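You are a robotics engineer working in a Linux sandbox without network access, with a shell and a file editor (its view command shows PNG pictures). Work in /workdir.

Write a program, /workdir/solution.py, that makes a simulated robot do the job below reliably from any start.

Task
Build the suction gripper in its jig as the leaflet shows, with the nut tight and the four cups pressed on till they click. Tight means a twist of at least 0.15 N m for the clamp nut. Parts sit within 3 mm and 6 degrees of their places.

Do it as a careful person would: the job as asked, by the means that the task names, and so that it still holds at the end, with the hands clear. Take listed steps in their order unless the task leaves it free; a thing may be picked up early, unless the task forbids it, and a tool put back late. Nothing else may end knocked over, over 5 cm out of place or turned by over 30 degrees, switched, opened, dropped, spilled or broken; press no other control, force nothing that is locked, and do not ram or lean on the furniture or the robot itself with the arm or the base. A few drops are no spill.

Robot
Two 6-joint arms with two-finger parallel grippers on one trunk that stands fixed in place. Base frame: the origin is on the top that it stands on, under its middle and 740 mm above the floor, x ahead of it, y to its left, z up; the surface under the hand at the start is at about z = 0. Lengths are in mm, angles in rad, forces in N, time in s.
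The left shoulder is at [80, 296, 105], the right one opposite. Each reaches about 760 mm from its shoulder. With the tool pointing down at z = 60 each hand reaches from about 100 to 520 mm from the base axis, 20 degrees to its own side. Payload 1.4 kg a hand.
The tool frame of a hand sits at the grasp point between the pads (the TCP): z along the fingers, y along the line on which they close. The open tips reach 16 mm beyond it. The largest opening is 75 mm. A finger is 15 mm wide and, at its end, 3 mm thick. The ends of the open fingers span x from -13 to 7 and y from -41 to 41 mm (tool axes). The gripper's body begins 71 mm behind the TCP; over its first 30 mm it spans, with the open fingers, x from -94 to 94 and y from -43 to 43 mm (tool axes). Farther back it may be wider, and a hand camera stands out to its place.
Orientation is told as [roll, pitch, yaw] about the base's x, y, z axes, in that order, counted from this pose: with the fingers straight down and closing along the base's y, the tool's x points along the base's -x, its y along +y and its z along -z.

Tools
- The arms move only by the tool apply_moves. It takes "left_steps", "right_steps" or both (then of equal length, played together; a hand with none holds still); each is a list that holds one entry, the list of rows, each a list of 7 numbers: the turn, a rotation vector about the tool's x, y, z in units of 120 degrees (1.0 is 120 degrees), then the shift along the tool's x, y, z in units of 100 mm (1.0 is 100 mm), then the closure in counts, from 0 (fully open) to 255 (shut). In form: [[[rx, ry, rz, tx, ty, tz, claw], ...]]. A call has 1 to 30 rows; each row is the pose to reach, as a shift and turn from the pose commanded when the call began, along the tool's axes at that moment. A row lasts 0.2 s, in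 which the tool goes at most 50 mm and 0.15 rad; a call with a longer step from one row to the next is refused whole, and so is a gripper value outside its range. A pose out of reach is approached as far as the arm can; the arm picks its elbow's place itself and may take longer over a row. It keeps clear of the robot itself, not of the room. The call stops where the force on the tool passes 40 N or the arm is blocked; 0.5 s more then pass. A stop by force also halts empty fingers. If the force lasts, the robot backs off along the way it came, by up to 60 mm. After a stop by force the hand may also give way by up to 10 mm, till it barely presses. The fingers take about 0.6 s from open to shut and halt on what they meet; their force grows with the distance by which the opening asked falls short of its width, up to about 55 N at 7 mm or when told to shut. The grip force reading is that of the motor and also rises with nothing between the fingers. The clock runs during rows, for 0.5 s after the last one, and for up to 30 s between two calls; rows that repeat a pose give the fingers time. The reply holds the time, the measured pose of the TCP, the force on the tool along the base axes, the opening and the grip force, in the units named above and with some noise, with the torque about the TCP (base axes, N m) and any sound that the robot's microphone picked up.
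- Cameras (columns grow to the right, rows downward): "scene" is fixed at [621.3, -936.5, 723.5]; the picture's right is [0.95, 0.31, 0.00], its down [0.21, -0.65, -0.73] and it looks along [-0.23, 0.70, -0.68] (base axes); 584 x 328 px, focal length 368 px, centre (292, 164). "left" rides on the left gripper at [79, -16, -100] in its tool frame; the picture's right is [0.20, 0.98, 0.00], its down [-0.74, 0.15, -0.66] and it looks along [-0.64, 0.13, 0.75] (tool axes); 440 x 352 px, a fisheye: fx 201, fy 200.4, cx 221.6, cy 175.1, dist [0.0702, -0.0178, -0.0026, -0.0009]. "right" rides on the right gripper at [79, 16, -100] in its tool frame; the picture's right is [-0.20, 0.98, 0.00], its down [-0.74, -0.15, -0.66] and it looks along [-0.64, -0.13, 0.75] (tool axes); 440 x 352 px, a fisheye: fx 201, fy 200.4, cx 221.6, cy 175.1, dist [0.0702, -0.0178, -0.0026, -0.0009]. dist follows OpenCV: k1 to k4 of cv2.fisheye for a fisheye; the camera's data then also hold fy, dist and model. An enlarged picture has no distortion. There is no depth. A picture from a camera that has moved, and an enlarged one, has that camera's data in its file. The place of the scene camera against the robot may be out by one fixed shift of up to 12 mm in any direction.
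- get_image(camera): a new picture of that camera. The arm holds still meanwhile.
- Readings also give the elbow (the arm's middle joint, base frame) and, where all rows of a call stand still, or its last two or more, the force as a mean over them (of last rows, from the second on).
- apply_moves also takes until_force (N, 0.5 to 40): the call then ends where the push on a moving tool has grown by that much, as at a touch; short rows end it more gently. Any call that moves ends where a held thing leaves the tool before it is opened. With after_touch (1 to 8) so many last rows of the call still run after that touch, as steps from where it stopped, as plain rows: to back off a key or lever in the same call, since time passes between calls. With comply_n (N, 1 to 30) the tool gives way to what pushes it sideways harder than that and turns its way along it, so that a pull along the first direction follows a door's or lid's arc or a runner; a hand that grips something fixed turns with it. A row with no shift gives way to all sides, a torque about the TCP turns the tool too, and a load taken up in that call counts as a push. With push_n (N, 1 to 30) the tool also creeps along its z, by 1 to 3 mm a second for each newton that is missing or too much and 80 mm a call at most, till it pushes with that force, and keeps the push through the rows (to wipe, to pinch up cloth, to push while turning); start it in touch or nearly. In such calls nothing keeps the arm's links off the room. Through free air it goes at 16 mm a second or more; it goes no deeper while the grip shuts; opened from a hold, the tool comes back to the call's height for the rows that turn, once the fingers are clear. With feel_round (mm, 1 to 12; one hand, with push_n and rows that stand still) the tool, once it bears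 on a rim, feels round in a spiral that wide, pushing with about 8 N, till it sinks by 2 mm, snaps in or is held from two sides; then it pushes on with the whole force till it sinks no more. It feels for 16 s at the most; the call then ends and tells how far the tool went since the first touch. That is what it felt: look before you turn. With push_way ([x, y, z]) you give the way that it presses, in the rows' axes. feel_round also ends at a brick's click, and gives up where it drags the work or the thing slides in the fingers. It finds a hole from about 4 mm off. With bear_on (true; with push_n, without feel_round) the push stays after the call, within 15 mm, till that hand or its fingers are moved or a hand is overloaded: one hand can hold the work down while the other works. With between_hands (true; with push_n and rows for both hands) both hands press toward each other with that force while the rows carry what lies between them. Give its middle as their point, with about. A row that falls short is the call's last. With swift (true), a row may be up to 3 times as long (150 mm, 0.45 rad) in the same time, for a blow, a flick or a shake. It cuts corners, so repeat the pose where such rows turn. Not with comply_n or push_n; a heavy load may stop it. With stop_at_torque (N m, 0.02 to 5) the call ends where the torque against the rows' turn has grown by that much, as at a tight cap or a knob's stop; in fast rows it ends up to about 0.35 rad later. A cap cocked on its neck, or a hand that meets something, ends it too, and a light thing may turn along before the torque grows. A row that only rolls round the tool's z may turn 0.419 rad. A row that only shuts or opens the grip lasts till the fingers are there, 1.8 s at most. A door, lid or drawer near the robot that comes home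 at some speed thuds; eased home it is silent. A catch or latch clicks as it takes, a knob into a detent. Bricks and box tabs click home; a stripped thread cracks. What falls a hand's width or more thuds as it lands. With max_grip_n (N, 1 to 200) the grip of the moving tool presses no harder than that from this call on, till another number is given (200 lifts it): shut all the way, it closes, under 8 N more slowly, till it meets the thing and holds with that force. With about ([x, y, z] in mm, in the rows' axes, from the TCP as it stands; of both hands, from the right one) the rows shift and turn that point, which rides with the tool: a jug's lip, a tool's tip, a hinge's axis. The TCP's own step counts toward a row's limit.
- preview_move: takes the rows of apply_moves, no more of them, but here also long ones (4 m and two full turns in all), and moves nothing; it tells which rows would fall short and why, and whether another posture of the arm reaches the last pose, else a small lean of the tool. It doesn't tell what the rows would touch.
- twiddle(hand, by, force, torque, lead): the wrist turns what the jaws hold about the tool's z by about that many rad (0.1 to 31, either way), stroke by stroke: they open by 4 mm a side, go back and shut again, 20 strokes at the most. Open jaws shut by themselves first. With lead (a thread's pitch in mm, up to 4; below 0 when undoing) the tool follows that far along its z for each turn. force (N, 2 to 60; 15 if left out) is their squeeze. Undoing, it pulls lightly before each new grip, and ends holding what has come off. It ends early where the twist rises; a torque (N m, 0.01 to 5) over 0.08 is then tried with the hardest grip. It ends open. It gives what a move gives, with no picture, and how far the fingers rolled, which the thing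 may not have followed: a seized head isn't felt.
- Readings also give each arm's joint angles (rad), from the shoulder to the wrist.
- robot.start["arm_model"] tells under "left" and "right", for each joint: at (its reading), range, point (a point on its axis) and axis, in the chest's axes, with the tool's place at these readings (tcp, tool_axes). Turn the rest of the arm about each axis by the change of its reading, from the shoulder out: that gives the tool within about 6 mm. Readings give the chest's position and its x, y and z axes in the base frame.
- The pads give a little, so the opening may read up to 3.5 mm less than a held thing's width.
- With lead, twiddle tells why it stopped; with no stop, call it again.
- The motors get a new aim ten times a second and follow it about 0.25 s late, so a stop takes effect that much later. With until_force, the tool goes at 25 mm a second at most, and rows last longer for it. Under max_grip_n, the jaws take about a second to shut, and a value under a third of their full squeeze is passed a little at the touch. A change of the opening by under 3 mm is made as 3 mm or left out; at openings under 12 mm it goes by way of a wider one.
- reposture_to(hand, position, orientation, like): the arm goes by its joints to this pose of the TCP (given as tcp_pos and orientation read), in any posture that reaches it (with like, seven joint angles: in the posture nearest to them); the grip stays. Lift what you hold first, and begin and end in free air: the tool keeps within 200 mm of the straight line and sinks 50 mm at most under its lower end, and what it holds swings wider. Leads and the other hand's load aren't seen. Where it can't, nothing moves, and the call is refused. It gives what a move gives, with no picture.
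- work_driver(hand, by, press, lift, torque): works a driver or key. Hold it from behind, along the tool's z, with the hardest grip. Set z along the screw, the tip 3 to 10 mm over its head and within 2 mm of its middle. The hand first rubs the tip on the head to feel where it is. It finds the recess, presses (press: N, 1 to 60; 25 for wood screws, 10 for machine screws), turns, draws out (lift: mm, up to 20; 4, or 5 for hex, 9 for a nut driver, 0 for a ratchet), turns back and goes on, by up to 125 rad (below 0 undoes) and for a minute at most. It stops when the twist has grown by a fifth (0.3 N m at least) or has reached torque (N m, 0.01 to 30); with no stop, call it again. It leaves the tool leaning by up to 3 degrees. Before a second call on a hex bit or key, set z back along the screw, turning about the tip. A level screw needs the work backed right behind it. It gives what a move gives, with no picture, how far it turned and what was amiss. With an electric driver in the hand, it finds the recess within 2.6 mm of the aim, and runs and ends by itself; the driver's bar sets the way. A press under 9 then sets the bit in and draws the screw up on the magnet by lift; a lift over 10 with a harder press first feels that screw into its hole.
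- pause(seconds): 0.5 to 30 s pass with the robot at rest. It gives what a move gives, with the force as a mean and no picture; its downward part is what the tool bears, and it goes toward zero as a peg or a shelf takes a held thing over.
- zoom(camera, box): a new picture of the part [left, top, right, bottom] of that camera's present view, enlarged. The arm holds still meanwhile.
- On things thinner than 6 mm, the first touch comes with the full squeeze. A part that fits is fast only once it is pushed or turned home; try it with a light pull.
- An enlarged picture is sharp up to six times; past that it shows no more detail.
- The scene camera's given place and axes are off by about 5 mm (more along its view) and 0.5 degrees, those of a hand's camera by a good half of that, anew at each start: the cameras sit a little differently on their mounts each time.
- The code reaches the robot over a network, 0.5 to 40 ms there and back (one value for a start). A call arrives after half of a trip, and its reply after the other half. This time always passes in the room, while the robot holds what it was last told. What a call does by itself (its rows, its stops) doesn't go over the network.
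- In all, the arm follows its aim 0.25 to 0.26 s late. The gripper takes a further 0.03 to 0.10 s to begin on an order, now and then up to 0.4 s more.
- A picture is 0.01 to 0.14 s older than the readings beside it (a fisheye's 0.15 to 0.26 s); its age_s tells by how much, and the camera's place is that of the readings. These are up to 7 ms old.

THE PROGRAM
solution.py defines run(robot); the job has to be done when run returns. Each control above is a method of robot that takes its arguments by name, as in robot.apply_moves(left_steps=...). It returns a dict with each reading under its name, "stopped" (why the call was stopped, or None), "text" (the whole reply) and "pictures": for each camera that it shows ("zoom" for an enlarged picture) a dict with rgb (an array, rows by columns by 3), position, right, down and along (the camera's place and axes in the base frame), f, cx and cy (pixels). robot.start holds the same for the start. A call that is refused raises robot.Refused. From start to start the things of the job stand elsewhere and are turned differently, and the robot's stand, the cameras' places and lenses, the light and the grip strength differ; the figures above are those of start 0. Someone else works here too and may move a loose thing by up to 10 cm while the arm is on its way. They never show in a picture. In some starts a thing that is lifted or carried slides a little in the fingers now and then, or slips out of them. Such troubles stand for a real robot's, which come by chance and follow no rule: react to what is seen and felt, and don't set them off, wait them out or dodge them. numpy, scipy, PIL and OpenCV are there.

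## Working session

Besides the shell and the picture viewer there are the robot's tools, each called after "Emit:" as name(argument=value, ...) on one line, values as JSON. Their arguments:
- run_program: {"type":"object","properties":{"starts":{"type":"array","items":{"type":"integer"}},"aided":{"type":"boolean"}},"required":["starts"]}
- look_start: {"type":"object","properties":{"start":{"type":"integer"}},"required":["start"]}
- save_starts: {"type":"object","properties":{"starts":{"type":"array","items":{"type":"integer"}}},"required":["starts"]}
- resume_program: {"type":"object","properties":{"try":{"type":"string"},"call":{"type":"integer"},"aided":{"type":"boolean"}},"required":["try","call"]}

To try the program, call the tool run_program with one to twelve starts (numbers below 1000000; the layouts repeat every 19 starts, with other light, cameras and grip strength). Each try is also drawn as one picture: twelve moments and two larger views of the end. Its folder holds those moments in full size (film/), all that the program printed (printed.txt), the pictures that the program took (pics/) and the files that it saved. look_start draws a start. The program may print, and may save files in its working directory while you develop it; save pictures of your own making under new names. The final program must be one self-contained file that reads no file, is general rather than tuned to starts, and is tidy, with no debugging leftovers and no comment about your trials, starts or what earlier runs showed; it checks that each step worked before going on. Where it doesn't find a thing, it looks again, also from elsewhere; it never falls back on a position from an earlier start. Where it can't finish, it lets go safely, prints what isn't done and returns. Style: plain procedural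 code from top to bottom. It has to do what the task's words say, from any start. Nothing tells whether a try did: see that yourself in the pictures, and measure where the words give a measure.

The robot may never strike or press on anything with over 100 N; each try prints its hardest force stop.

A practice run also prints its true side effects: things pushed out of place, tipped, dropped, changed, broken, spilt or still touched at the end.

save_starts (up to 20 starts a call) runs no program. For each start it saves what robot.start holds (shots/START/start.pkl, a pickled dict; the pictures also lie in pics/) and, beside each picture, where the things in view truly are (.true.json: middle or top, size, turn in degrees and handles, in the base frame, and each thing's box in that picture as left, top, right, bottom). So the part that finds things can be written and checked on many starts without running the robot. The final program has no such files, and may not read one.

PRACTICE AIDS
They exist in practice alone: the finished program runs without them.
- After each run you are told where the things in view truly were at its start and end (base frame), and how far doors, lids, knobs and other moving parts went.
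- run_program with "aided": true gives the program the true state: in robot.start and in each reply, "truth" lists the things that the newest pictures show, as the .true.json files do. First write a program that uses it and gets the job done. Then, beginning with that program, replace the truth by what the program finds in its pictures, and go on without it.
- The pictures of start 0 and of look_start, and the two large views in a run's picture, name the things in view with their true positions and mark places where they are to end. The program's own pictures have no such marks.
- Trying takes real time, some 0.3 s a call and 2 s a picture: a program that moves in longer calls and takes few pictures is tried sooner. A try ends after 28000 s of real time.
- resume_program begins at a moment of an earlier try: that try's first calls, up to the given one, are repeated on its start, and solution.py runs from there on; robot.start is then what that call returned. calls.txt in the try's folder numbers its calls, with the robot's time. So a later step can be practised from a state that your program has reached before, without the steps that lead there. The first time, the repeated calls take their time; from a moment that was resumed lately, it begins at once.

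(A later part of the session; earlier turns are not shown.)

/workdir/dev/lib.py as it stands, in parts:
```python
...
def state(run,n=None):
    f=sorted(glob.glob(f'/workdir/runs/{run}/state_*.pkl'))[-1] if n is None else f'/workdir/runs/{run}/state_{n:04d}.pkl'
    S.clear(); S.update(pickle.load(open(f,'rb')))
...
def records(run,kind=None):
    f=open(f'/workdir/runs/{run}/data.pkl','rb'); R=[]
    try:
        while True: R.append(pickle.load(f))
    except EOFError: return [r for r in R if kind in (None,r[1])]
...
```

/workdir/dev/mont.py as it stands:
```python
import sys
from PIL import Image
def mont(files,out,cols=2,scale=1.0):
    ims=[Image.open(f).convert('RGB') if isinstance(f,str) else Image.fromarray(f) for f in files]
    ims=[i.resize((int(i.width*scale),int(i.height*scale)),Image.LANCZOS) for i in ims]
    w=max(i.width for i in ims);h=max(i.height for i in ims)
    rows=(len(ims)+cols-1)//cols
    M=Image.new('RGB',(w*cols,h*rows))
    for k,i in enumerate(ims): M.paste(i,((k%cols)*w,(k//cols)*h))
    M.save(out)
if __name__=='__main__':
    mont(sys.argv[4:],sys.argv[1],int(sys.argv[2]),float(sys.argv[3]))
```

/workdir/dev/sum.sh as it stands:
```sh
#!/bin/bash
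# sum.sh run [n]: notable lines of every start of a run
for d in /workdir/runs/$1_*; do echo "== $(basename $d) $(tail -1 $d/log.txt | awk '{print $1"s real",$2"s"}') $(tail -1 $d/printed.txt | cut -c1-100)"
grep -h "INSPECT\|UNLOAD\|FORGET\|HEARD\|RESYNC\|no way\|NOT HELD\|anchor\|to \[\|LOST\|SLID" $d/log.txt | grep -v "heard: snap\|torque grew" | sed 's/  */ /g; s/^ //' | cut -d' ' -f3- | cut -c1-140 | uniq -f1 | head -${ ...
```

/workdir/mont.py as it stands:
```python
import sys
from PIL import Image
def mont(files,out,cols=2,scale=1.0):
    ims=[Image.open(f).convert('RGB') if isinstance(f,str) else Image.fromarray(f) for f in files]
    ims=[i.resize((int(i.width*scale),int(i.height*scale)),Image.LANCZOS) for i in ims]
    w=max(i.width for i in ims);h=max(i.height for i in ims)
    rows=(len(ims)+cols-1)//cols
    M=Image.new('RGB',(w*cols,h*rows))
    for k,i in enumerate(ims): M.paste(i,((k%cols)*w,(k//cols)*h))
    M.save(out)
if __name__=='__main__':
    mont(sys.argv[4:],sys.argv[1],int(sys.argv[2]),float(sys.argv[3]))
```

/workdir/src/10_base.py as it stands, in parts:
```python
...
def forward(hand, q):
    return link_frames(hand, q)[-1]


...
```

```bash
cd /workdir && dev/sum.sh 037 9
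```

```text
== 037_start39 904s real 942s failed 9 spring
#127 no way right [-0.04 -0.21 1.95 1.44 0.32 -1.47] [2.28 0.61 0.91 0.98 0.59 0.12]
#206 plan stem [ 35.62 162.85] left cost 4.1 tilt 0 to [157.79 45.65]
#213 RESYNC None [ 5.13 -26.34 -62.77 91.6 1.07 2.66]
#215 HEARD left hand out of reach, approached as far as the arm can: row 3 (row 3: the arm would meet the robot's body; short by 6.0 mm and 
#215 RESYNC None [-13.41 -53.34 -83.48 111.96 -13.5 -11.92]
#217 HEARD left hand out of reach, approached as far as the arm can: row 3 (row 3: the arm would meet the robot's body; short by 14.0 mm and
#217 RESYNC None [-16.04 -53.17 -86.45 115.99 -22.34 -17.49]
#219 HEARD left hand out of reach, approached as far as the arm can: row 1 (row 1: the arm would meet the robot's body; short by 8.0 mm and 
#219 RESYNC None [-21.76 -52.74 -88.3 118.91 -27.1 -21.25]
== 037_start40 1460s real 1408s ALL DONE
#271 plan nut [ 623.73 -435.83] right cost 5.9 tilt 35 to [340.75 10.08]
#490 UNLOAD spring 14.5
#683 HEARD right hand out of reach, approached as far as the arm can: row 3 (row 3: the arm would meet the robot's body; short by 16.0 mm an
#683 RESYNC None [ 0.23 10.62 5.08 13.43 4.47 -2.76]
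#685 HEARD right hand out of reach, approached as far as the arm can: row 4 (row 4: the arm would meet the robot's body; short by 7.0 mm and
#685 RESYNC None [-2.75 9.72 3.12 15.11 3.08 -3.43]
#687 HEARD right hand out of reach, approached as far as the arm can: row 4 (row 4: the arm would meet the robot's body; short by 27.0 mm an
#687 RESYNC None [ 1.96 8.98 5.96 11.31 4.18 -0.36]
#689 HEARD right hand out of reach, approached as far as the arm can: row 3 (row 3: the arm would meet the robot's body; short by 5.0 mm and
== 037_start41 1236s real 1198s Refused: it found no way there; nothing moved
#348 UNLOAD nut 27.0
#547 plan spring [366.46 294.58] left cost 5.4 tilt 12 to [315.75 78.58]
#596 HEARD right hand out of reach, approached as far as the arm can: row 4 (row 4: the arm would meet the robot's body; short by 7.0 mm and
#596 RESYNC None [ -4.45 -8.89 -73.63 73.5 3.6 -2.88]
== 037_start42 2133s real 2486s failed 11 spring
#236 plan ejector [ 559.3 -312.81] right cost 7.3 tilt 12 to [ 338.41 -420.54]
#408 FORGET spring [ 285.65 -297.96 0. ]
#410 FORGET spring [216.38 119.74 0. ]
#431 FORGET spring [254.18 218.93 -0.55]
#497 FORGET spring [ 283.69 -292.55 0. ]
#499 FORGET spring [217.51 120.44 0. ]
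#606 FORGET spring [216.94 121.5 0. ]
#677 FORGET spring [215.3 118.14 0. ]
#702 FORGET spring [ 287.2 -298.08 0. ]
== 037_start43 1360s real 1414s ALL DONE
#170 UNLOAD hub 13.2
#304 plan long arm [218.71 202.43] left cost 7.5 tilt 0 to [255.3 120. ]
#371 plan ejector [ 531.69 -509.75] right cost 7.9 tilt 35 to [244.55 80.23]
#688 HEARD right hand out of reach, approached as far as the arm can: row 3 (row 3: the arm would meet the robot's body; short by 7.0 mm and
#688 RESYNC None [-1.05 12.23 0.24 13.48 1.72 -1.92]
#690 HEARD right hand out of reach, approached as far as the arm can: row 3 (row 3: the arm would meet the robot's body; short by 10.0 mm an
#690 RESYNC None [-1.73 13.72 0.59 6.75 1.2 -1.9 ]
#692 HEARD right hand out of reach, approached as far as the arm can: row 3 (row 3: the arm would meet the robot's body; short by 28.0 mm an
#692 RESYNC None [ 0.73 5.58 1.19 8.03 1.53 -0.5 ]
== 037_start45 1014s real 1042s Refused: it found no way there; nothing moved
#65 anchor [ -5.87 -22.3 0. 0. 0. 50.94] [ 360.81 -200.42 0. ]
#170 INSPECT FAILED
#402 FORGET spring [ 85.36 -95.28 0.52]
#405 FORGET spring [134.18 68.98 0. ]
#408 FORGET spring [ 65.93 127.81 0. ]
#409 HEARD left hand out of reach, approached as far as the arm can: row 5 (row 5: the arm would meet the other arm; short by 7.0 mm and 0.0
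#409 RESYNC None [-143.02 -7.03 2.37 0.37 -2.56 -10.64]
#411 HEARD right hand out of reach, approached as far as the arm can: row 1 (row 1: the arm would meet the other arm; short by 21.0 mm and 0
#411 RESYNC None [ 263.15 -237.98 369.53 -17.47 287.47 1601.37]
== 037_start51 102s real 60s KeyError: 'front'
== 037_start52 1270s real 1227s ALL DONE
#230 NOT HELD 0.0
#381 FORGET spring [ 288.69 -298.27 0. ]
#479 FORGET spring [ 292.75 -297.78 0. ]
#565 FORGET cup [ 633.96 -467.25 -0.03]
```

```bash
cd /workdir && f(){ awk -v a=$2 -v b=$3 '{n=substr($3,2)+0} n>=a&&n<=b' runs/037_start$1/log.txt | grep -v "checkpoint\|relocate\| loose \| jig \|stock" | sed 's/  */ /g; s/\[ /[/g; s/^ //' | cut -d' ' -f3- | cut -c1-${4:-150}; }; declare -f f > /tmp/f.sh; f 40 675 692 200; echo; f 40 478 490; echo; f 41 336 349; echo; f 43 160 171; echo; f 51 18 40 
```

```text
#675 in hand 0.6 [0.19 -0.49 -0.33 15.31 21.42 -19.85] 716
#675 miss 2.52
#676 settle [0.5] [0.05 0.08 0.18 -2.56 1.49 4.77]
#677 in hand 0.63 [0. -0.03 -0.01 0.05 -0.41 -0.06] 710
#677 miss 0.74
#679 settle [1.4, 0.6] [-1.06 1.86 1.96 -1.25 0.44 -0.88]
#680 in hand 0.61 [-0.01 0. -0.02 0.28 -0.88 -0.49] 709
#680 miss 0.47
#680 hover [0.49 0.43 14.79 -2.26 -23.95 3.42] [0.1 -0.4 -0.7]
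#681 sunk [-0.36 0.6 4.17 1.57 19.11 4.32] [-1.2 -0.2 0.3]
#682 down [1.6 0.13 1.95 -0.51 -15.24 3.42] [0. 1.6 3.6]
#683 HEARD right hand out of reach, approached as far as the arm can: row 3 (row 3: the arm would meet the robot's body; short by 16.0 mm and 0.07 rad)
#683 RESYNC None [0.23 10.62 5.08 13.43 4.47 -2.76]
#685 HEARD right hand out of reach, approached as far as the arm can: row 4 (row 4: the arm would meet the robot's body; short by 7.0 mm and 0.035 rad)
#685 RESYNC None [-2.75 9.72 3.12 15.11 3.08 -3.43]
#687 HEARD right hand out of reach, approached as far as the arm can: row 4 (row 4: the arm would meet the robot's body; short by 27.0 mm and 0.105 rad)
#687 RESYNC None [1.96 8.98 5.96 11.31 4.18 -0.36]
#689 HEARD right hand out of reach, approached as far as the arm can: row 3 (row 3: the arm would meet the robot's body; short by 5.0 mm and 0.017 rad)
#689 RESYNC None [1.91 11.02 2.61 15.06 6.75 -0.59]
#690 UNLOAD cup 38.0

#479 settle [0.7, 0.9, 0.5] [2.17 2.53 0.2 1.48 3.82 2.73]
#480 in hand 0.76 [0. 0. 0.01 -0.03 0.07 0.01] 887
#480 miss 0.71
#484 settle [0.9, 1.8, 1.1, 0.6] [0.92 2.72 -0.63 1.58 2.77 2.9 ]
#485 in hand 0.68 [-0.01 -0. -0. -0.02 -0.04 0.01] 898
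#485 miss 0.46
#485 hover [2.15 0.54 36.82 1.71 7.77 1.48] [0.3 -0.1 0.5]
#486 sunk [2.69 0.95 27.99 5.06 -17.88 0.69] [-0.1 0.5 0.8]
#487 down [0.51 1.39 26.33 -0.92 36. -0.79] [1.5 0.1 16.1]
#488 wiggled [2.37 1.87 27.23 1.82 29.27 -1.38] [-1.3 -0.3 5.2]
#489 wiggled [2.73 2.71 26.96 3.87 27.1 -1.92] [-4.1 0.7 2.6]
#490 wiggled [-0.42 3.61 27.28 8.92 37.89 -2.69] [-1.5 -0.9 2.6]
#490 UNLOAD spring 14.5

#336 wiggled [1.43 -0.91 10.9 -2.99 -2.61 0.94] [-2.6 -0.3 4.2]
#338 in hand 0.87 [-0.1 0.04 0.03 0.02 0.31 -0.04] 906
#338 miss 4.79
#340 settle [0.5, 0.3] [-0.11 -2.18 -3.2 4.74 3.1 1.75]
#341 in hand 0.88 [-0.1 0.05 0.01 0.01 0.27 -0.03] 906
#341 miss 0.76
#345 settle [1.3, 0.7, 0.8, 0.4] [2.17 -5.76 0.7 0.87 2.44 2.11]
#346 in hand 0.9 [-0.12 0.06 -0. -0.02 0.24 -0.04] 906
#346 miss 0.65
#346 hover [-0.69 2.08 13.28 -13.36 -5.16 -1.22] [2.6 0.9 0.2]
#347 sunk [-1.02 2.23 10.17 -0.58 2.25 -2.05] [-4.3 -1.7 2.8]
#348 wiggled [-0.96 1.95 10.17 -0.73 2.14 -2.1 ] [-3.9 -1.4 2.6]
#348 UNLOAD nut 27.0

#162 settle [0.6, 3.0, 2.2, 1.3, 0.1] [1.66 2.08 -3.28 -4.39 8.55 1.94]
#163 in hand 0.29 [0.04 -0.06 -0.04 0.05 0.38 -0.14] 474
#163 miss 2.14
#165 settle [0.8, 0.3] [0.16 2.76 -2.4 -6.34 4.57 0.74]
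#166 in hand 0.24 [0.08 -0.07 -0. 0.13 0.22 0.03] 474
#166 miss 1.63
#166 hover [0.64 -0.34 16.81 -7.23 -15.06 2.66] [0.7 -0.8 1.7]
#167 sunk [0.27 -0.75 16.25 -0.44 -7.72 0.73] [-2.7 -0.2 4. ]
#168 wiggled [0.34 -0.56 16.25 -1.41 -7.01 2.26] [-3.2 -1.2 4. ]
#169 wiggled [0.48 -0.56 16.25 -1.43 -7.09 2.28] [-2.7 -0.9 4.1]
#170 wiggled [-0.01 -1.01 16.35 -4.72 -4.85 2.41] [-1.2 -0.5 5.1]
#170 UNLOAD hub 13.2

#36 lens left [0.39 0.7 0.61 0.71 0.71 0.69 0.69 0.69 0.71] 0.6639784946236559 [0.81 1.43 -1.41 -3.91 0.48 0.93]
```

```bash
cd /workdir && cat > /tmp/a.py <<'E'
exec(open('/workdir/dev/lib.py').read())
for run,cs in (('037_start40',(682,683,687)),('037_start43',(688,)),('037_start41',(595,596)),('037_start39',(213,215))):
    state(run)
    for r in records(run,'send'):
        if r[0] in cs:
            hand=r[2]; print(run,r[0],hand,'q',r[4],'rows',r[3][[0,min(2,len(r[3])-1)]].round(2).tolist(), forward(hand,r[3][min(2,len(r[3])-1)])[:3,3], forward(hand,r[4])[:3,3])
E
python3 /tmp/a.py; source /tmp/f.sh; f 40 690 730 | grep -v "miss\|in hand" | head -20; f 51 0 40 | head -5; grep "views\|sight" runs/037_start51/log.txt | cut -c1-150
```

```text
037_start40 682 right q [ 0.15 -0.49  2.37  0.58 -0.11 -0.05] rows [[0.15, -0.49, 2.37, 0.58, -0.11, -0.04], [0.15, -0.49, 2.39, 0.55, -0.11, -0.04]] [ 318.91 -244.81  102.2 ] [ 318.1  -243.17  105.78]
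037_start40 683 right q [ 0.15 -0.48  2.38  0.59 -0.11 -0.06] rows [[0.15, -0.46, 2.4, 0.66, -0.11, -0.05], [0.15, -0.42, 2.46, 0.81, -0.09, -0.06]] [ 240.92 -259.47   46.07] [ 314.2  -244.59   99.79]
037_start40 687 right q [ 0.16 -0.48  2.38  0.59 -0.11 -0.06] rows [[0.15, -0.46, 2.4, 0.65, -0.11, -0.06], [0.15, -0.43, 2.44, 0.77, -0.09, -0.06]] [ 254.42 -256.54   53.67] [ 314.19 -243.76   99.62]
037_start43 688 right q [ 0.17 -0.56  2.48  0.47 -0.07 -0.08] rows [[0.17, -0.55, 2.52, 0.54, -0.07, -0.08], [0.17, -0.53, 2.55, 0.63, -0.07, -0.08]] [ 263.82 -257.08   48.27] [ 316.99 -247.11   95.1 ]
037_start41 595 right q [-0.14 -0.66  2.32  1.36  0.11  0.59] rows [[-0.13, -0.68, 2.33, 1.39, 0.12, 0.61], [-0.14, -0.67, 2.32, 1.37, 0.11, 0.59]] [ 157.27 -307.61  106.73] [ 159.7  -308.14  107.52]
037_start41 596 right q [-0.14 -0.68  2.53  1.18  0.12  0.59] rows [[-0.14, -0.69, 2.39, 1.29, 0.12, 0.59], [-0.13, -0.7, 2.51, 1.19, 0.12, 0.59]] [ 160.58 -308.57   63.41] [ 158.11 -308.96   57.1 ]
037_start39 213 left q [-1.64 -0.46  2.38  1.19  0.02 -0.62] rows [[-1.66, -0.47, 2.4, 1.16, -0.0, -0.65], [-1.65, -0.45, 2.44, 1.1, 0.02, -0.64]] [ 20.15 173.76  56.11] [ 22.15 177.6   72.89]
037_start39 215 left q [-1.66 -0.46  2.38  1.19  0.01 -0.64] rows [[-1.66, -0.46, 2.41, 1.15, -0.0, -0.65], [-1.65, -0.43, 2.46, 1.08, 0.02, -0.64]] [ 19.78 175.88  49.02] [ 21.2  177.5   73.41]
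#690 UNLOAD cup 38.0
#695 put [-2.03 0.36 1.88 0.63 3.78 3.07]
#698 plan cup [190.71 115.88] right cost 0.2 tilt 12 to None
#702 measure cup 0.97 [-0.19 -0.26 0.43] z 1.34
#705 settle [1.1] [1.27 3.87 -0.27 -1.83 3.74 2.44]
#709 closed 28.1 [-0.64 0.82 0.48 3.38 -1.35 1.32] [-0.43 0. 0.95 0.45 0.12 2.11]
#717 settle [0.9, 0.7, 0.8, 0.7] [1.76 3.87 -0.86 1.54 2.85 1.7 ]
#719 settle [0.5] [-0.6 3.58 1.26 -0.35 1.45 1.13]
#720 hover [0.51 0.33 13.91 -3.41 -20.78 0.44] [0.4 1. 1.3]
#721 sunk [-0.51 0.18 4.2 -0.2 19.09 -0.12] [-1.8 -1.7 -1.1]
#722 down [0.01 0.03 1.75 -2.19 -6.73 -2.23] [-0.6 -0.4 3.2]
#723 HEARD heard: snap
#727 inspect cup 0.85 134 [-0.15 -0.09 1.1 -0.82 5.06 -0.01]
#2 add mast [0. 0. 0.] 0.0
#16 leaflet 1.1060173847305943 [1.11 1.1 0.73 0.73 0.73 0.68 0.56 0.53 0.51 0.51 0.48 0.45 0.42 0.39 0.29]
#16 add leaflet [617.62 14.91 0. ] -45.62369476823622
#16 add wall [695.71 92.38 0. ] -45.22662768651112
#16 add tray [701.63 -388.37 0. ] 0.0
  69   10 #16 views 184
  80   37 #21 sight jig left 0.14 37 455 [   70.03    32.65     6.97    25.96    15.88 -1295.34] [0.39 1.11 0.97 6.63 9.04 8.26]
  84   40 #24 sight jig left 0.22 70 290 [   25.11    27.06     6.18   -64.98   -50.59 -1512.72] [1.36 0.75 1.22 8.61 6.17 3.59]
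  88   44 #27 sight jig left 0.6 189 331 [-12.41  18.79  25.69   8.61  71.69  74.37] [0.57 0.76 0.65 3.6  3.16 3.07]
  91   47 #30 sight jig left 0.12 27 356 [-178.15   26.96   10.73   12.64   29.51  396.85] [ 3.53  3.21  2.27 22.13 16.38 26.64]
  95   54 #32 sight jig left 0.14 32 257 [ 53.38  29.82  10.83  -9.36 -29.26  22.83] [ 1.21  0.42  0.79 14.86  8.27  5.59]
  98   58 #34 sight jig left 0.22 65 390 [   0.26   37.74  -22.42  -32.08   40.5  1630.11] [0.23 0.9  0.67 5.99 6.98 4.71]
 100   60 #36 sight jig left 1.0 259 301 [-8.78  0.04 23.49 29.57 57.97 62.66] [0.22 0.2  0.33 2.65 1.82 1.29]
 101   60 #36 sight jig left 0.51 132 455 [-0.09 10.33  5.89 17.82 19.55  9.86] [1.24 0.59 1.07 6.33 4.16 5.68]
 102   60 #36 sight jig left 0.58 183 290 [-0.01  4.09  3.79 40.66  3.22 -8.21] [0.28 0.56 0.53 3.58 2.52 1.8 ]
 102   60 #36 sight jig left 0.59 185 331 [ 1.3  -5.16  8.81 42.45 -1.   -9.41] [0.62 0.89 0.83 4.25 3.42 2.96]
 102   60 #36 sight jig left 0.37 88 356 [  2.71 -11.12  10.65  29.51  26.46   3.86] [0.85 1.19 1.1  9.12 5.41 6.33]
 102   60 #36 sight jig left 1.0 251 257 [-0.25 12.24  7.85 20.87 23.98 13.46] [0.22 0.07 0.16 2.   1.45 1.19]
 102   60 #36 sight jig left 0.25 65 390 [ 6.5   3.1   8.53 21.15 23.66 -1.05] [ 1.01  0.78  2.51 10.97 19.24  7.26]
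 102   60 #36 sight jig left 1.0 259 301 [-0.03  0.05 -0.07  0.36  0.47  0.32] [0.22 0.2  0.33 2.65 1.82 1.29]
```

```bash
cd /workdir && g(){ awk -v a=$2 -v b=$3 '{n=substr($3,2)+0} n>=a&&n<=b' runs/037_start$1/log.txt | grep "$4" | sed 's/  */ /g; s/\[ /[/g; s/^ //' | cut -d' ' -f3- | cut -c1-${5:-110}; }; declare -f g >> /tmp/f.sh; g 43 60 170 "closed\|loose\|plan" | head -8; echo; g 41 270 348 "closed\|loose\|hover\|wigg\|plan"| awk '!/loose/||++n<4'; echo; g 40 395 490 "closed\|loose\|hover\|sunk \[\|down\|plan\|measure" | awk '!/loose/||++n<5' | tail -24; ls runs/037_start43/*aim_hub* | head -3;  ls runs/037_start41/*aim_nut* | head -3
```

```text
#77 plan hub [232.05 -69.23] right cost 0.2 tilt 12 to None
#86 closed 13.2 [0.13 -0.9 0.9 10.32 -0.37 -1.16] [0.26 -0. 0.99 -0.11 -0.43 -0.53]
#90 loose 0.32 [0.54 -0.02 -0.28 2.05 27.03 8.82]
#96 loose 0.29 [0.53 -0.04 -0.59 -0.16 12.8 5.27]
#99 loose 0.33 [0.6 -0.06 -0.4 -0.67 23.24 9.32]
#105 loose 0.33 [0.85 -0.06 -0.01 1.05 -0.49 6.28]
#107 loose 0.27 [0.13 -0.13 0.25 -0.28 25.33 4.78]
#113 loose 0.29 [0.68 -0.11 0.19 -0.75 20.05 6.53]

#273 loose 0.82 [-0.83 -0.04 0.22 5.14 -5.55 -5.26]
#277 loose 0.86 [-0.87 -0.04 0.29 4.14 -7.57 -6.66]
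#277 hover [-0.56 0.24 36.33 19.4 10.29 -0.63] [-0.1 0.4 0.7]
#283 plan nut [357.87 -470.2 ] right cost 2.0 tilt 0 to None
#290 closed 27.2 [0.21 0.18 0.77 -1.1 4.91 -1.23] [0.05 -0. 0.79 -0. 3.85 -1.21]
#294 loose 0.93 [-1.03 0.01 1.05 3.31 -13.8 0.42]
#296 hover [0. -0.63 14.12 -21.67 -11.23 0.24] [0.7 -0.1 0.3]
#298 wiggled [-0.59 1.23 9.68 0.77 -0.93 -1.36] [-3.4 -0.5 3.5]
#305 hover [0.4 -1.64 13.17 -17.72 -9.87 -0.02] [1. -0.4 -0.4]
#307 wiggled [0.29 -1.73 11.2 -4.16 -0.21 0.11] [-2.8 -1.3 2.7]
#311 hover [0.59 1.15 13.66 -19.73 -12.59 2.09] [-0.4 -0.6 -1.6]
#313 wiggled [-0.12 1.23 9.87 -3.65 0.09 2.2 ] [-4.2 -0.8 3.3]
#323 hover [-1.13 -0.86 13.55 -15.66 -8.74 3.79] [0. -0.7 -0.3]
#325 wiggled [-1.51 -0.73 10.98 -0.71 1.24 1.88] [-2.4 -1. 4.2]
#334 hover [1.69 -0.76 12.66 -13.65 -10.29 0.87] [2.2 -0.6 -0.1]
#336 wiggled [1.43 -0.91 10.9 -2.99 -2.61 0.94] [-2.6 -0.3 4.2]
#346 hover [-0.69 2.08 13.28 -13.36 -5.16 -1.22] [2.6 0.9 0.2]
#348 wiggled [-0.96 1.95 10.17 -0.73 2.14 -2.1 ] [-3.9 -1.4 2.6]

#398 measure spring 0.73 [0.44 -0. 0.47] z -0.12
#402 closed 14.5 [-0.48 0.41 0.1 -0.48 -1.03 -3.46] [-0.51 -0.01 0.2 -0.73 -0.99 -3.46]
#406 loose 0.65 [-2.5 0.15 2.09 -0.21 -18.23 -0. ]
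#409 loose 0.7 [-1.15 -0. 1.28 0.23 -7.82 0.02]
#411 loose 0.6 [-0.95 0.04 1.03 -2.08 -6.38 0.87]
#413 loose 0.67 [-1.04 -0.04 1.2 -0.48 -10.56 0.38]
#413 hover [-0.53 -0.29 37.74 0.55 18.01 -1.62] [-2.5 -0.2 -1.8]
#414 sunk [-0.09 -0.08 28.97 0.37 -6.39 -2.79] [-3.3 -0.2 -0.4]
#415 down [-3.45 -0.07 27.33 -3.46 52.62 -3.33] [1.5 0.2 16.5]
#428 hover [-0.68 -0.03 37.52 -0.16 15.5 2.33] [0.5 -0.9 1.5]
#429 sunk [-0.14 -0.07 29.14 1.47 -8.81 1.9 ] [-4.2 -0.4 -0.5]
#431 down [-5.25 -0.2 26.85 -7.23 60.15 1.25] [-0.8 -0.6 14.8]
#441 hover [1.03 -0.28 36.18 0.17 10.17 -0.57] [1.1 -0.3 1.1]
#442 sunk [1.6 -0.54 28.69 1.86 -11.05 -0.02] [-4.1 0.1 -1.5]
#443 down [-2.71 -1.16 26.86 -3.85 47. -1.11] [1.5 0.3 16.1]
#457 hover [-0.21 1.36 37.67 -1.37 15.64 -2.07] [0.1 0.9 0.9]
#458 sunk [0.05 1.76 29.63 -1.64 -7.24 -4.19] [0.6 0.2 0.7]
#460 down [-1.31 0.8 26.29 -4.68 43.79 -1.11] [0.2 0.1 15.1]
#469 hover [-1.54 -1.58 36.99 -1.64 12.36 1.98] [2.2 -1.1 2. ]
#470 sunk [-1.03 -1.17 28.65 -0.97 -12.27 1.52] [-3.9 0.3 -0.9]
#471 down [-2.94 -0.99 25.84 -6.53 57.53 0.45] [-1.6 0.3 14.2]
#485 hover [2.15 0.54 36.82 1.71 7.77 1.48] [0.3 -0.1 0.5]
#486 sunk [2.69 0.95 27.99 5.06 -17.88 0.69] [-0.1 0.5 0.8]
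#487 down [0.51 1.39 26.33 -0.92 36. -0.79] [1.5 0.1 16.1]
runs/037_start43/v0090_aim_hub.jpg
runs/037_start43/v0096_aim_hub.jpg
runs/037_start43/v0099_aim_hub.jpg
runs/037_start41/v0294_aim_nut.jpg
runs/037_start41/v0296_aim_nut.jpg
runs/037_start41/v0300_aim_nut.jpg
```

```bash
cd /workdir && ls runs | tail -12 && wc -l src/*.py dev/*.py && cat src/10_base.py src/20_shapes.py src/25_kinds.py
```

```text
035_start40
035_start41
035_start42
035_start45
037_start39
037_start40
037_start41
037_start42
037_start43
037_start45
037_start51
037_start52
   133 src/10_base.py
    72 src/20_shapes.py
    91 src/25_kinds.py
   204 src/30_vision.py
   141 src/35_find.py
   334 src/40_arm.py
   393 src/50_survey.py
   107 src/60_plan.py
   284 src/70_handle.py
    65 src/75_fasten.py
    61 src/80_job.py
    40 dev/debug.py
     4 dev/ed.py
    36 dev/k1.py
    28 dev/kin0.py
   108 dev/lib.py
    59 dev/m0.py
    60 dev/mock.py
    12 dev/mont.py
    11 dev/scenes.py
    15 dev/t_a.py
    25 dev/t_b.py
    34 dev/t_id.py
     4 dev/t_survey.py
     9 dev/truth.py
  2330 total
import itertools
import re

import cv2
import numpy as np
from scipy import ndimage
from scipy.optimize import least_squares
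from scipy.spatial.transform import Rotation

HANDS = ("left", "right")
S = {}  # everything that the program has learnt about the robot and the table


# ---------------------------------------------------------------- geometry

def shift(x, y=0.0, z=0.0):
    T = np.eye(4)
    T[:3, 3] = x if np.ndim(x) else (x, y, z)
    return T


def turn(axis, angle):
    """Rotation about axis 0, 1 or 2; angle may be an array."""
    angle = np.asarray(angle, float)
    T = np.zeros(angle.shape + (4, 4))
    i, j = (axis + 1) % 3, (axis + 2) % 3
    T[..., axis, axis] = T[..., 3, 3] = 1
    T[..., i, i] = T[..., j, j] = np.cos(angle)
    T[..., j, i] = np.sin(angle)
    T[..., i, j] = -np.sin(angle)
    return T


def motion(v):
    """Pose from a shift (mm) and a rotation vector (rad)."""
    T = shift(v[:3])
    T[:3, :3] = cv2.Rodrigues(np.array(v[3:], float))[0]
    return T


def vector(T):
    return np.r_[T[:3, 3], Rotation.from_matrix(T[:3, :3]).as_rotvec()]


def inv(T):
    return np.linalg.inv(T)


def moved(T, points):
    return np.asarray(points, float) @ T[:3, :3].T + T[:3, 3]


def upright(x, y, yaw=0.0, z=0.0):
    return shift(x, y, z) @ turn(2, yaw)


def yaw_of(T):
    return np.arctan2(T[1, 0], T[0, 0])


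def lean_of(T):
    return np.arccos(np.clip(T[2, 2], -1, 1))


def wrap(angle, period=2 * np.pi):
    return (angle + period / 2) % period - period / 2


def norm(v):
    return np.linalg.norm(v, axis=-1)


def unit(v):
    return v / (norm(v)[..., None] + 1e-12)


def between(A, B, part):
    """The pose that lies this part of the straight way from A to B."""
    return A @ motion(part * vector(inv(A) @ B))


# -------------------------------------------------------------- kinematics

DOWN = np.diag([-1.0, 1.0, -1.0, 1.0])
AXES = (2, 1, 1, 1, 0, 2)
LINKS = ((20, 0, 0), (0, 0, 264), (-60, 0, 245), (0, 0, 74), (0, 0, 0), (44, 0, 166.2))
Q_LOW = np.array([-2.5, -1.5, 0.45, -1.50, -1.45, -1.99])
Q_HIGH = np.array([2.5, 2.0, 2.95, 1.50, 1.45, 1.99])


def link_frames(hand, q):
    """The frame at the far end of each link; the last one is the tool's."""
    q = np.asarray(q, float)
    T, frames = shift(S[hand]["base"]), []
    for j in range(6):
        T = T @ turn(AXES[j], q[..., j]) @ shift(*LINKS[j])
        frames.append(T)
    return frames


def forward(hand, q):
    return link_frames(hand, q)[-1]


def inverse(hand, T):
    """Joint angles for a tool pose, or for many; NaN where it is too far."""
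    R = T[..., :3, :3]
    wrist = T[..., :3, 3] - R @ np.array(LINKS[5]) - S[hand]["base"]
    swing = np.arctan2(wrist[..., 1], wrist[..., 0])
    M = turn(2, -swing)[..., :3, :3] @ R
    pitch = np.arctan2(M[..., 0, 2], M[..., 2, 2]) % (2 * np.pi)
    r = np.hypot(wrist[..., 0], wrist[..., 1]) - LINKS[0][0] - LINKS[3][2] * np.sin(pitch)
    z = wrist[..., 2] - LINKS[3][2] * np.cos(pitch)
    upper, fore = LINKS[1][2], np.hypot(LINKS[2][0], LINKS[2][2])
    with np.errstate(invalid="ignore"):
        bend = np.arccos((r * r + z * z - upper ** 2 - fore ** 2) / (2 * upper * fore))
    shoulder = np.arctan2(r, z) - np.arctan2(fore * np.sin(bend), upper + fore * np.cos(bend))
    elbow = bend + np.arctan2(-LINKS[2][0], LINKS[2][2])
    return np.stack([swing, shoulder, elbow, pitch - shoulder - elbow,
                     -np.arcsin(np.clip(M[..., 1, 2], -1, 1)),
                     np.arctan2(M[..., 1, 0], M[..., 1, 1])], -1)


def in_range(q, margin=0.0):
    return np.all((q >= Q_LOW + margin) & (q <= Q_HIGH - margin), axis=-1)


def jacobian(hand, q):
    """Shift (mm) and turn (rad) of the TCP in base axes for each rad of a joint."""
    frames = [shift(S[hand]["base"])] + link_frames(hand, q)
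    axes = np.array([frames[j + 1][:3, AXES[j]] for j in range(6)])
    levers = np.array([frames[6][:3, 3] - frames[j][:3, 3] for j in range(6)])
    return np.vstack([np.cross(axes, levers).T, axes.T])


# ------------------------------------------------------------------ shapes
# A shape is a list of convex solids, each with the colour it has in soft light.

WHITE, TABLE, BLACK, STEEL = (165, 165, 158), (78, 80, 82), (30, 30, 31), (135, 136, 137)
BRASS, ORANGE, BLUE, RED = (115, 85, 20), (150, 72, 22), (15, 55, 115), (112, 16, 12)
FINGER, DARK, GREEN = (45, 45, 45), (60, 60, 60), (20, 75, 40)


def solid(low, high, colour, frame=np.eye(4), step=2.5, marks=3, sunk=0.0):
    """The solid between two anticlockwise rings of corners, with points along its edges.

    marks says which edges count: none (0), those of the lower ring (1), or all (3).
    sunk says how much lower they truly lie, as at the foot of a chamfer.
    """
    low, high = moved(frame, low), moved(frame, high)
    n = len(low)
    nxt = np.roll(np.arange(n), -1)
    sides = unit(np.cross(high[nxt] - low, high - low[nxt]))
    caps = [unit(np.cross(ring - ring.mean(0), ring[nxt] - ring.mean(0)).sum(0)) for ring in (low, high)]
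    normals = np.vstack([sides, -caps[0], caps[1]])
    corners = np.vstack([low, high])
    edges = []
    for i in range(n):
        for a, b, face in ((low[i], low[nxt[i]], n), (high[i], high[nxt[i]], n + 1), (low[i], high[i], (i - 1) % n))[:marks]:
            count = max(1, round(norm(b - a) / step))
            edges += [np.r_[a + (b - a) * (k + 0.5) / count, unit(b - a), normals[i], normals[face], sunk]
                      for k in range(count)]
    middle = (corners.min(0) + corners.max(0)) / 2
    return dict(normals=normals, offsets=(corners @ normals.T).max(0), corners=corners, middle=middle,
                radius=norm(corners - middle).max(), colour=np.array(colour, float),
                edges=np.array(edges).reshape(-1, 13))


def placed(shape, T):
    """A shape moved into other axes."""
    R = T[:3, :3].T
    return [dict(part, normals=part["normals"] @ R, offsets=part["offsets"] + part["normals"] @ R @ T[:3, 3],
                 corners=moved(T, part["corners"]), middle=moved(T, part["middle"]),
                 edges=np.c_[moved(T, part["edges"][:, :3]), (part["edges"][:, 3:12].reshape(-1, 3) @ R).reshape(-1, 9),
                             part["edges"][:, 12]])
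            for part in shape]


def ring(radius, z, x=0.0, y=0.0, n=28):
    a = (np.arange(n) + 0.5) * 2 * np.pi / n
    return np.c_[x + radius * np.cos(a), y + radius * np.sin(a), np.full(n, float(z))]


def oblong(x0, x1, y0, y1, z, rounding=0.0):
    points = []
    for k, (x, y) in enumerate(((x1, y1), (x0, y1), (x0, y0), (x1, y0))):
        centre = np.array([x, y]) - rounding * np.sign([x - (x0 + x1) / 2, y - (y0 + y1) / 2])
        for a in (k + np.linspace(0, 1, 4 if rounding else 1)) * np.pi / 2:
            points.append([*(centre + rounding * np.array([np.cos(a), np.sin(a)])), z])
    return np.array(points)


def block(x0, x1, y0, y1, z0, z1, colour, rounding=0.0, **more):
    return [solid(oblong(x0, x1, y0, y1, z0, rounding), oblong(x0, x1, y0, y1, z1, rounding), colour, **more)]


def turned(profile, colour, x=0.0, y=0.0, n=28, **more):
    """A round body from its (radius, height) profile."""
    return [solid(ring(r0, z0, x, y, n), ring(r1, z1, x, y, n), colour, **more)
            for (r0, z0), (r1, z1) in zip(profile, profile[1:]) if z1 > z0]


def bore(radius, z, colour, x=0.0, y=0.0, shade=0.4, sunk=0.0):
    """The mouth of a hole, as a dark disc."""
    return turned([(radius, z), (radius, z + 0.02)], shade * np.array(colour), x, y, n=20, marks=1, step=1.5, sunk=sunk)


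def across(profile, colour, z, n=20):
    """A round body that lies along x at height z."""
    return turned(profile, colour, n=n, frame=shift(0, 0, z) @ turn(1, np.pi / 2))


def hull(x0, x1, y0, y1, z0, z1, rounding=0.0, frame=np.eye(4)):
    """A box with rounded upright edges, for keeping clear of: its pose, half sizes and rounding."""
    low, high = np.array([x0, y0, z0], float), np.array([x1, y1, z1], float)
    return frame @ shift((low + high) / 2), (high - low) / 2, rounding


def drum(radius, z0, z1, frame=np.eye(4)):
    return hull(-radius, radius, -radius, radius, z0, z1, radius, frame)


def filled(hulls, margin=0.0):
    """Hulls as a shape that can hide other things."""
    return [s for T, (x, y, z), rounding in hulls
            for s in block(-x - margin, x + margin, -y - margin, y + margin, -z - margin, z + margin, FINGER,
                           0.9 * rounding, frame=T, marks=0)]


def fingers(gap):
    """Both fingers in the tool's axes, from their back edge, front edge, recess and thickness at each depth."""
    shape = []
    for side in (1, -1):
        cuts = [oblong(back, front, *sorted((side * (gap / 2 + recess), side * (gap / 2 + thick))), z)
                for z, back, front, recess, thick in FINGER_CUTS]
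        shape += [solid(low, high, FINGER, step=1.5, marks=3 * (k < 3)) for k, (high, low) in enumerate(zip(cuts, cuts[1:]))]
    return shape + block(-94, 10, -70, 70, -101, -64, FINGER, marks=0)


FINGER_CUTS = ((16, 1, 5.5, 0, 1.5), (13.5, -7, 7, 0, 2), (-12, -28, 7, 0, 6.5), (-42, -45, 7, 1.8, 19), (-64, -58, 7, 2, 30))
SEATS = ((95, 0), (-95, 0), (0, 60), (0, -60))
FLOOR = 10.5  # height of the bottom of the jig's holes
SHEET = shift(0, -96, 0) @ turn(0, 1.082)  # the leaflet's face on its stand
COIL = np.array([[7 * np.cos(2 * np.pi * t), 7 * np.sin(2 * np.pi * t), 1 + 5.5 * np.clip(t, 0, 4)] for t in np.arange(-0.5, 5, 0.05)])
MAST = shift(0, 0, 85) @ turn(1, -0.3)

# tint: the map in which a kind stands out; middle: a point well inside it; size: its radius seen from above;
# folds: how often it fits onto itself in one turn (0 for a round thing); rough: how blurred its outline is (mm).
KINDS = {
    "jig": dict(
        tint="light", middle=(0, 0, 23), size=140, folds=2, hulls=[hull(-120, 120, -82, 82, 0, 23, 10)],
        shape=block(-120, 120, -82, 82, FLOOR, 23, WHITE, 10, step=6) + block(-120, 120, -82, 82, 0, FLOOR, BLACK, 10, marks=0)
        + block(-25.4, 25.4, -25.4, 25.4, 23, 23.02, DARK, marks=1, sunk=1)
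        + [s for x, y in SEATS for s in bore(9.4, 23, WHITE, x, y, sunk=0.9)]),
    "leaflet": dict(
        tint="busy", middle=(0, -26, 131), size=220, folds=1, hulls=[hull(-210, 210, 0, 300, -120, 0, frame=SHEET)],
        shape=block(-210, 210, 0, 297, -1, 0, WHITE, frame=SHEET, step=8)),
    "wall": dict(hulls=[hull(-2000, 2000, 0, 900, -800, 1500)], shape=[]),
    "tray": dict(
        tint="green", middle=(0, 0, 20), size=65, folds=0, hulls=[drum(72, 0, 32), drum(36, 0, 72)],
        shape=turned([(55, 0), (55, 28)], GREEN)),
    "mast": dict(
        tint="light", middle=(0, 0, 30), size=55, folds=0,
        hulls=[drum(60, 0, 42), drum(45, 0, 110), drum(30, 0, 900, MAST)], shape=turned([(55, 0), (55, 38)], STEEL)),
    "hub": dict(
        tint="light", middle=(0, 0, 22), size=35, folds=4, hulls=[hull(-25, 25, -25, 25, 0, 22), drum(7, 0, 69)],
        shape=block(-24.9, 24.9, -24.9, 24.9, 0.4, 21.7, STEEL)
        + turned([(7, 21.7), (7, 57.5), (4.6, 58.4), (4, 58.4), (4, 67.7), (3, 69)], STEEL, step=1.5)),
    "stem": dict(
        tint="brass", middle=(0, 0, 16), size=9, folds=0, hulls=[drum(9, 0, 22), drum(5, 0, 71)],
        shape=turned([(8.2, 0), (9, 0.8), (9, 21.9), (5, 21.9), (5, 61.4), (4, 62.4), (4, 69.9), (2.9, 71)], BRASS, step=1.5)),
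    "long arm": dict(
        tint="blue", middle=(0, 0, 12), size=110, folds=2, hulls=[hull(-110, 110, -12, 12, 0, 16)],
        shape=block(-110, -12.5, -12, 12, 0, 16, BLUE) + block(12.5, 110, -12, 12, 0, 16, BLUE)
        + block(-12.5, 12.5, -12, 12, 0, 8, BLUE) + bore(7.9, 8, BLUE) + bore(5.7, 16, BLUE, 95) + bore(5.7, 16, BLUE, -95)),
    "short arm": dict(
        tint="red", middle=(0, 0, 12), size=76, folds=2, hulls=[hull(-12, 12, -75, 75, 0, 16), hull(-3, 3, -20, 20, 0, 22)],
        shape=block(-12, 12, -75, -12.5, 0, 16, RED) + block(-12, 12, 12.5, 75, 0, 16, RED)
        + block(-12, 12, -12.5, 12.5, 8, 16, RED) + bore(7.9, 16, RED) + bore(5.7, 16, RED, 0, 60) + bore(5.7, 16, RED, 0, -60)
        + [s for y in (17, -17) for s in turned([(2.5, 16), (2.5, 22)], STEEL, 0, y, n=10, marks=0)]),
    "ejector": dict(
        tint="dark", middle=(0, 0, 14), size=30, folds=1, hulls=[hull(-15, 15, -24, 24, 0, 22), hull(-29, 38, -8, 8, 3, 19)],
        shape=block(-14.9, 14.9, -24, 24, 0, 22, BLACK, 3) + across([(5, 15), (5, 17)], STEEL, 11)
        + across([(7, 17), (8, 18), (8, 36.9), (7, 37.9)], WHITE, 11)
        + across([(5.5, -26), (5.5, -15)], BRASS, 11) + across([(5.5, -29), (5.5, -26)], BLUE, 11)
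        + bore(7.5, 22, BLACK) + bore(3, 22, BLACK, 0, 17) + bore(3, 22, BLACK, 0, -17)),
    "nut": dict(
        tint="brass", middle=(0, 0, 12), size=15, folds=0, rough=1.3, hulls=[drum(15, 0, 18)],
        shape=turned([(8.3, 0), (8.3, 5), (14.9, 5), (14.9, 17), (14, 18)], BRASS, step=1.5) + bore(4.3, 18, BRASS, sunk=0.7)),
    "spring": dict(
        tint="busy", middle=(0, 0, 12), size=8, folds=0, rough=1.0, hulls=[drum(8, 0, 24)],
        shape=turned([(7.8, 0.5), (7.8, 23.3)], STEEL, step=1.5) + bore(6, 23.3, STEEL, shade=0.6)),
    "cup": dict(
        tint="orange", middle=(0, 0, 22), size=20, folds=0, hulls=[drum(20, 10, 31), drum(10, 0, 31)],
        shape=turned([(10, 0), (10, 10), (17, 14.6), (17, 15.2), (11.3, 20), (20, 30), (20, 30.8)], ORANGE, step=1.5)),
}
```

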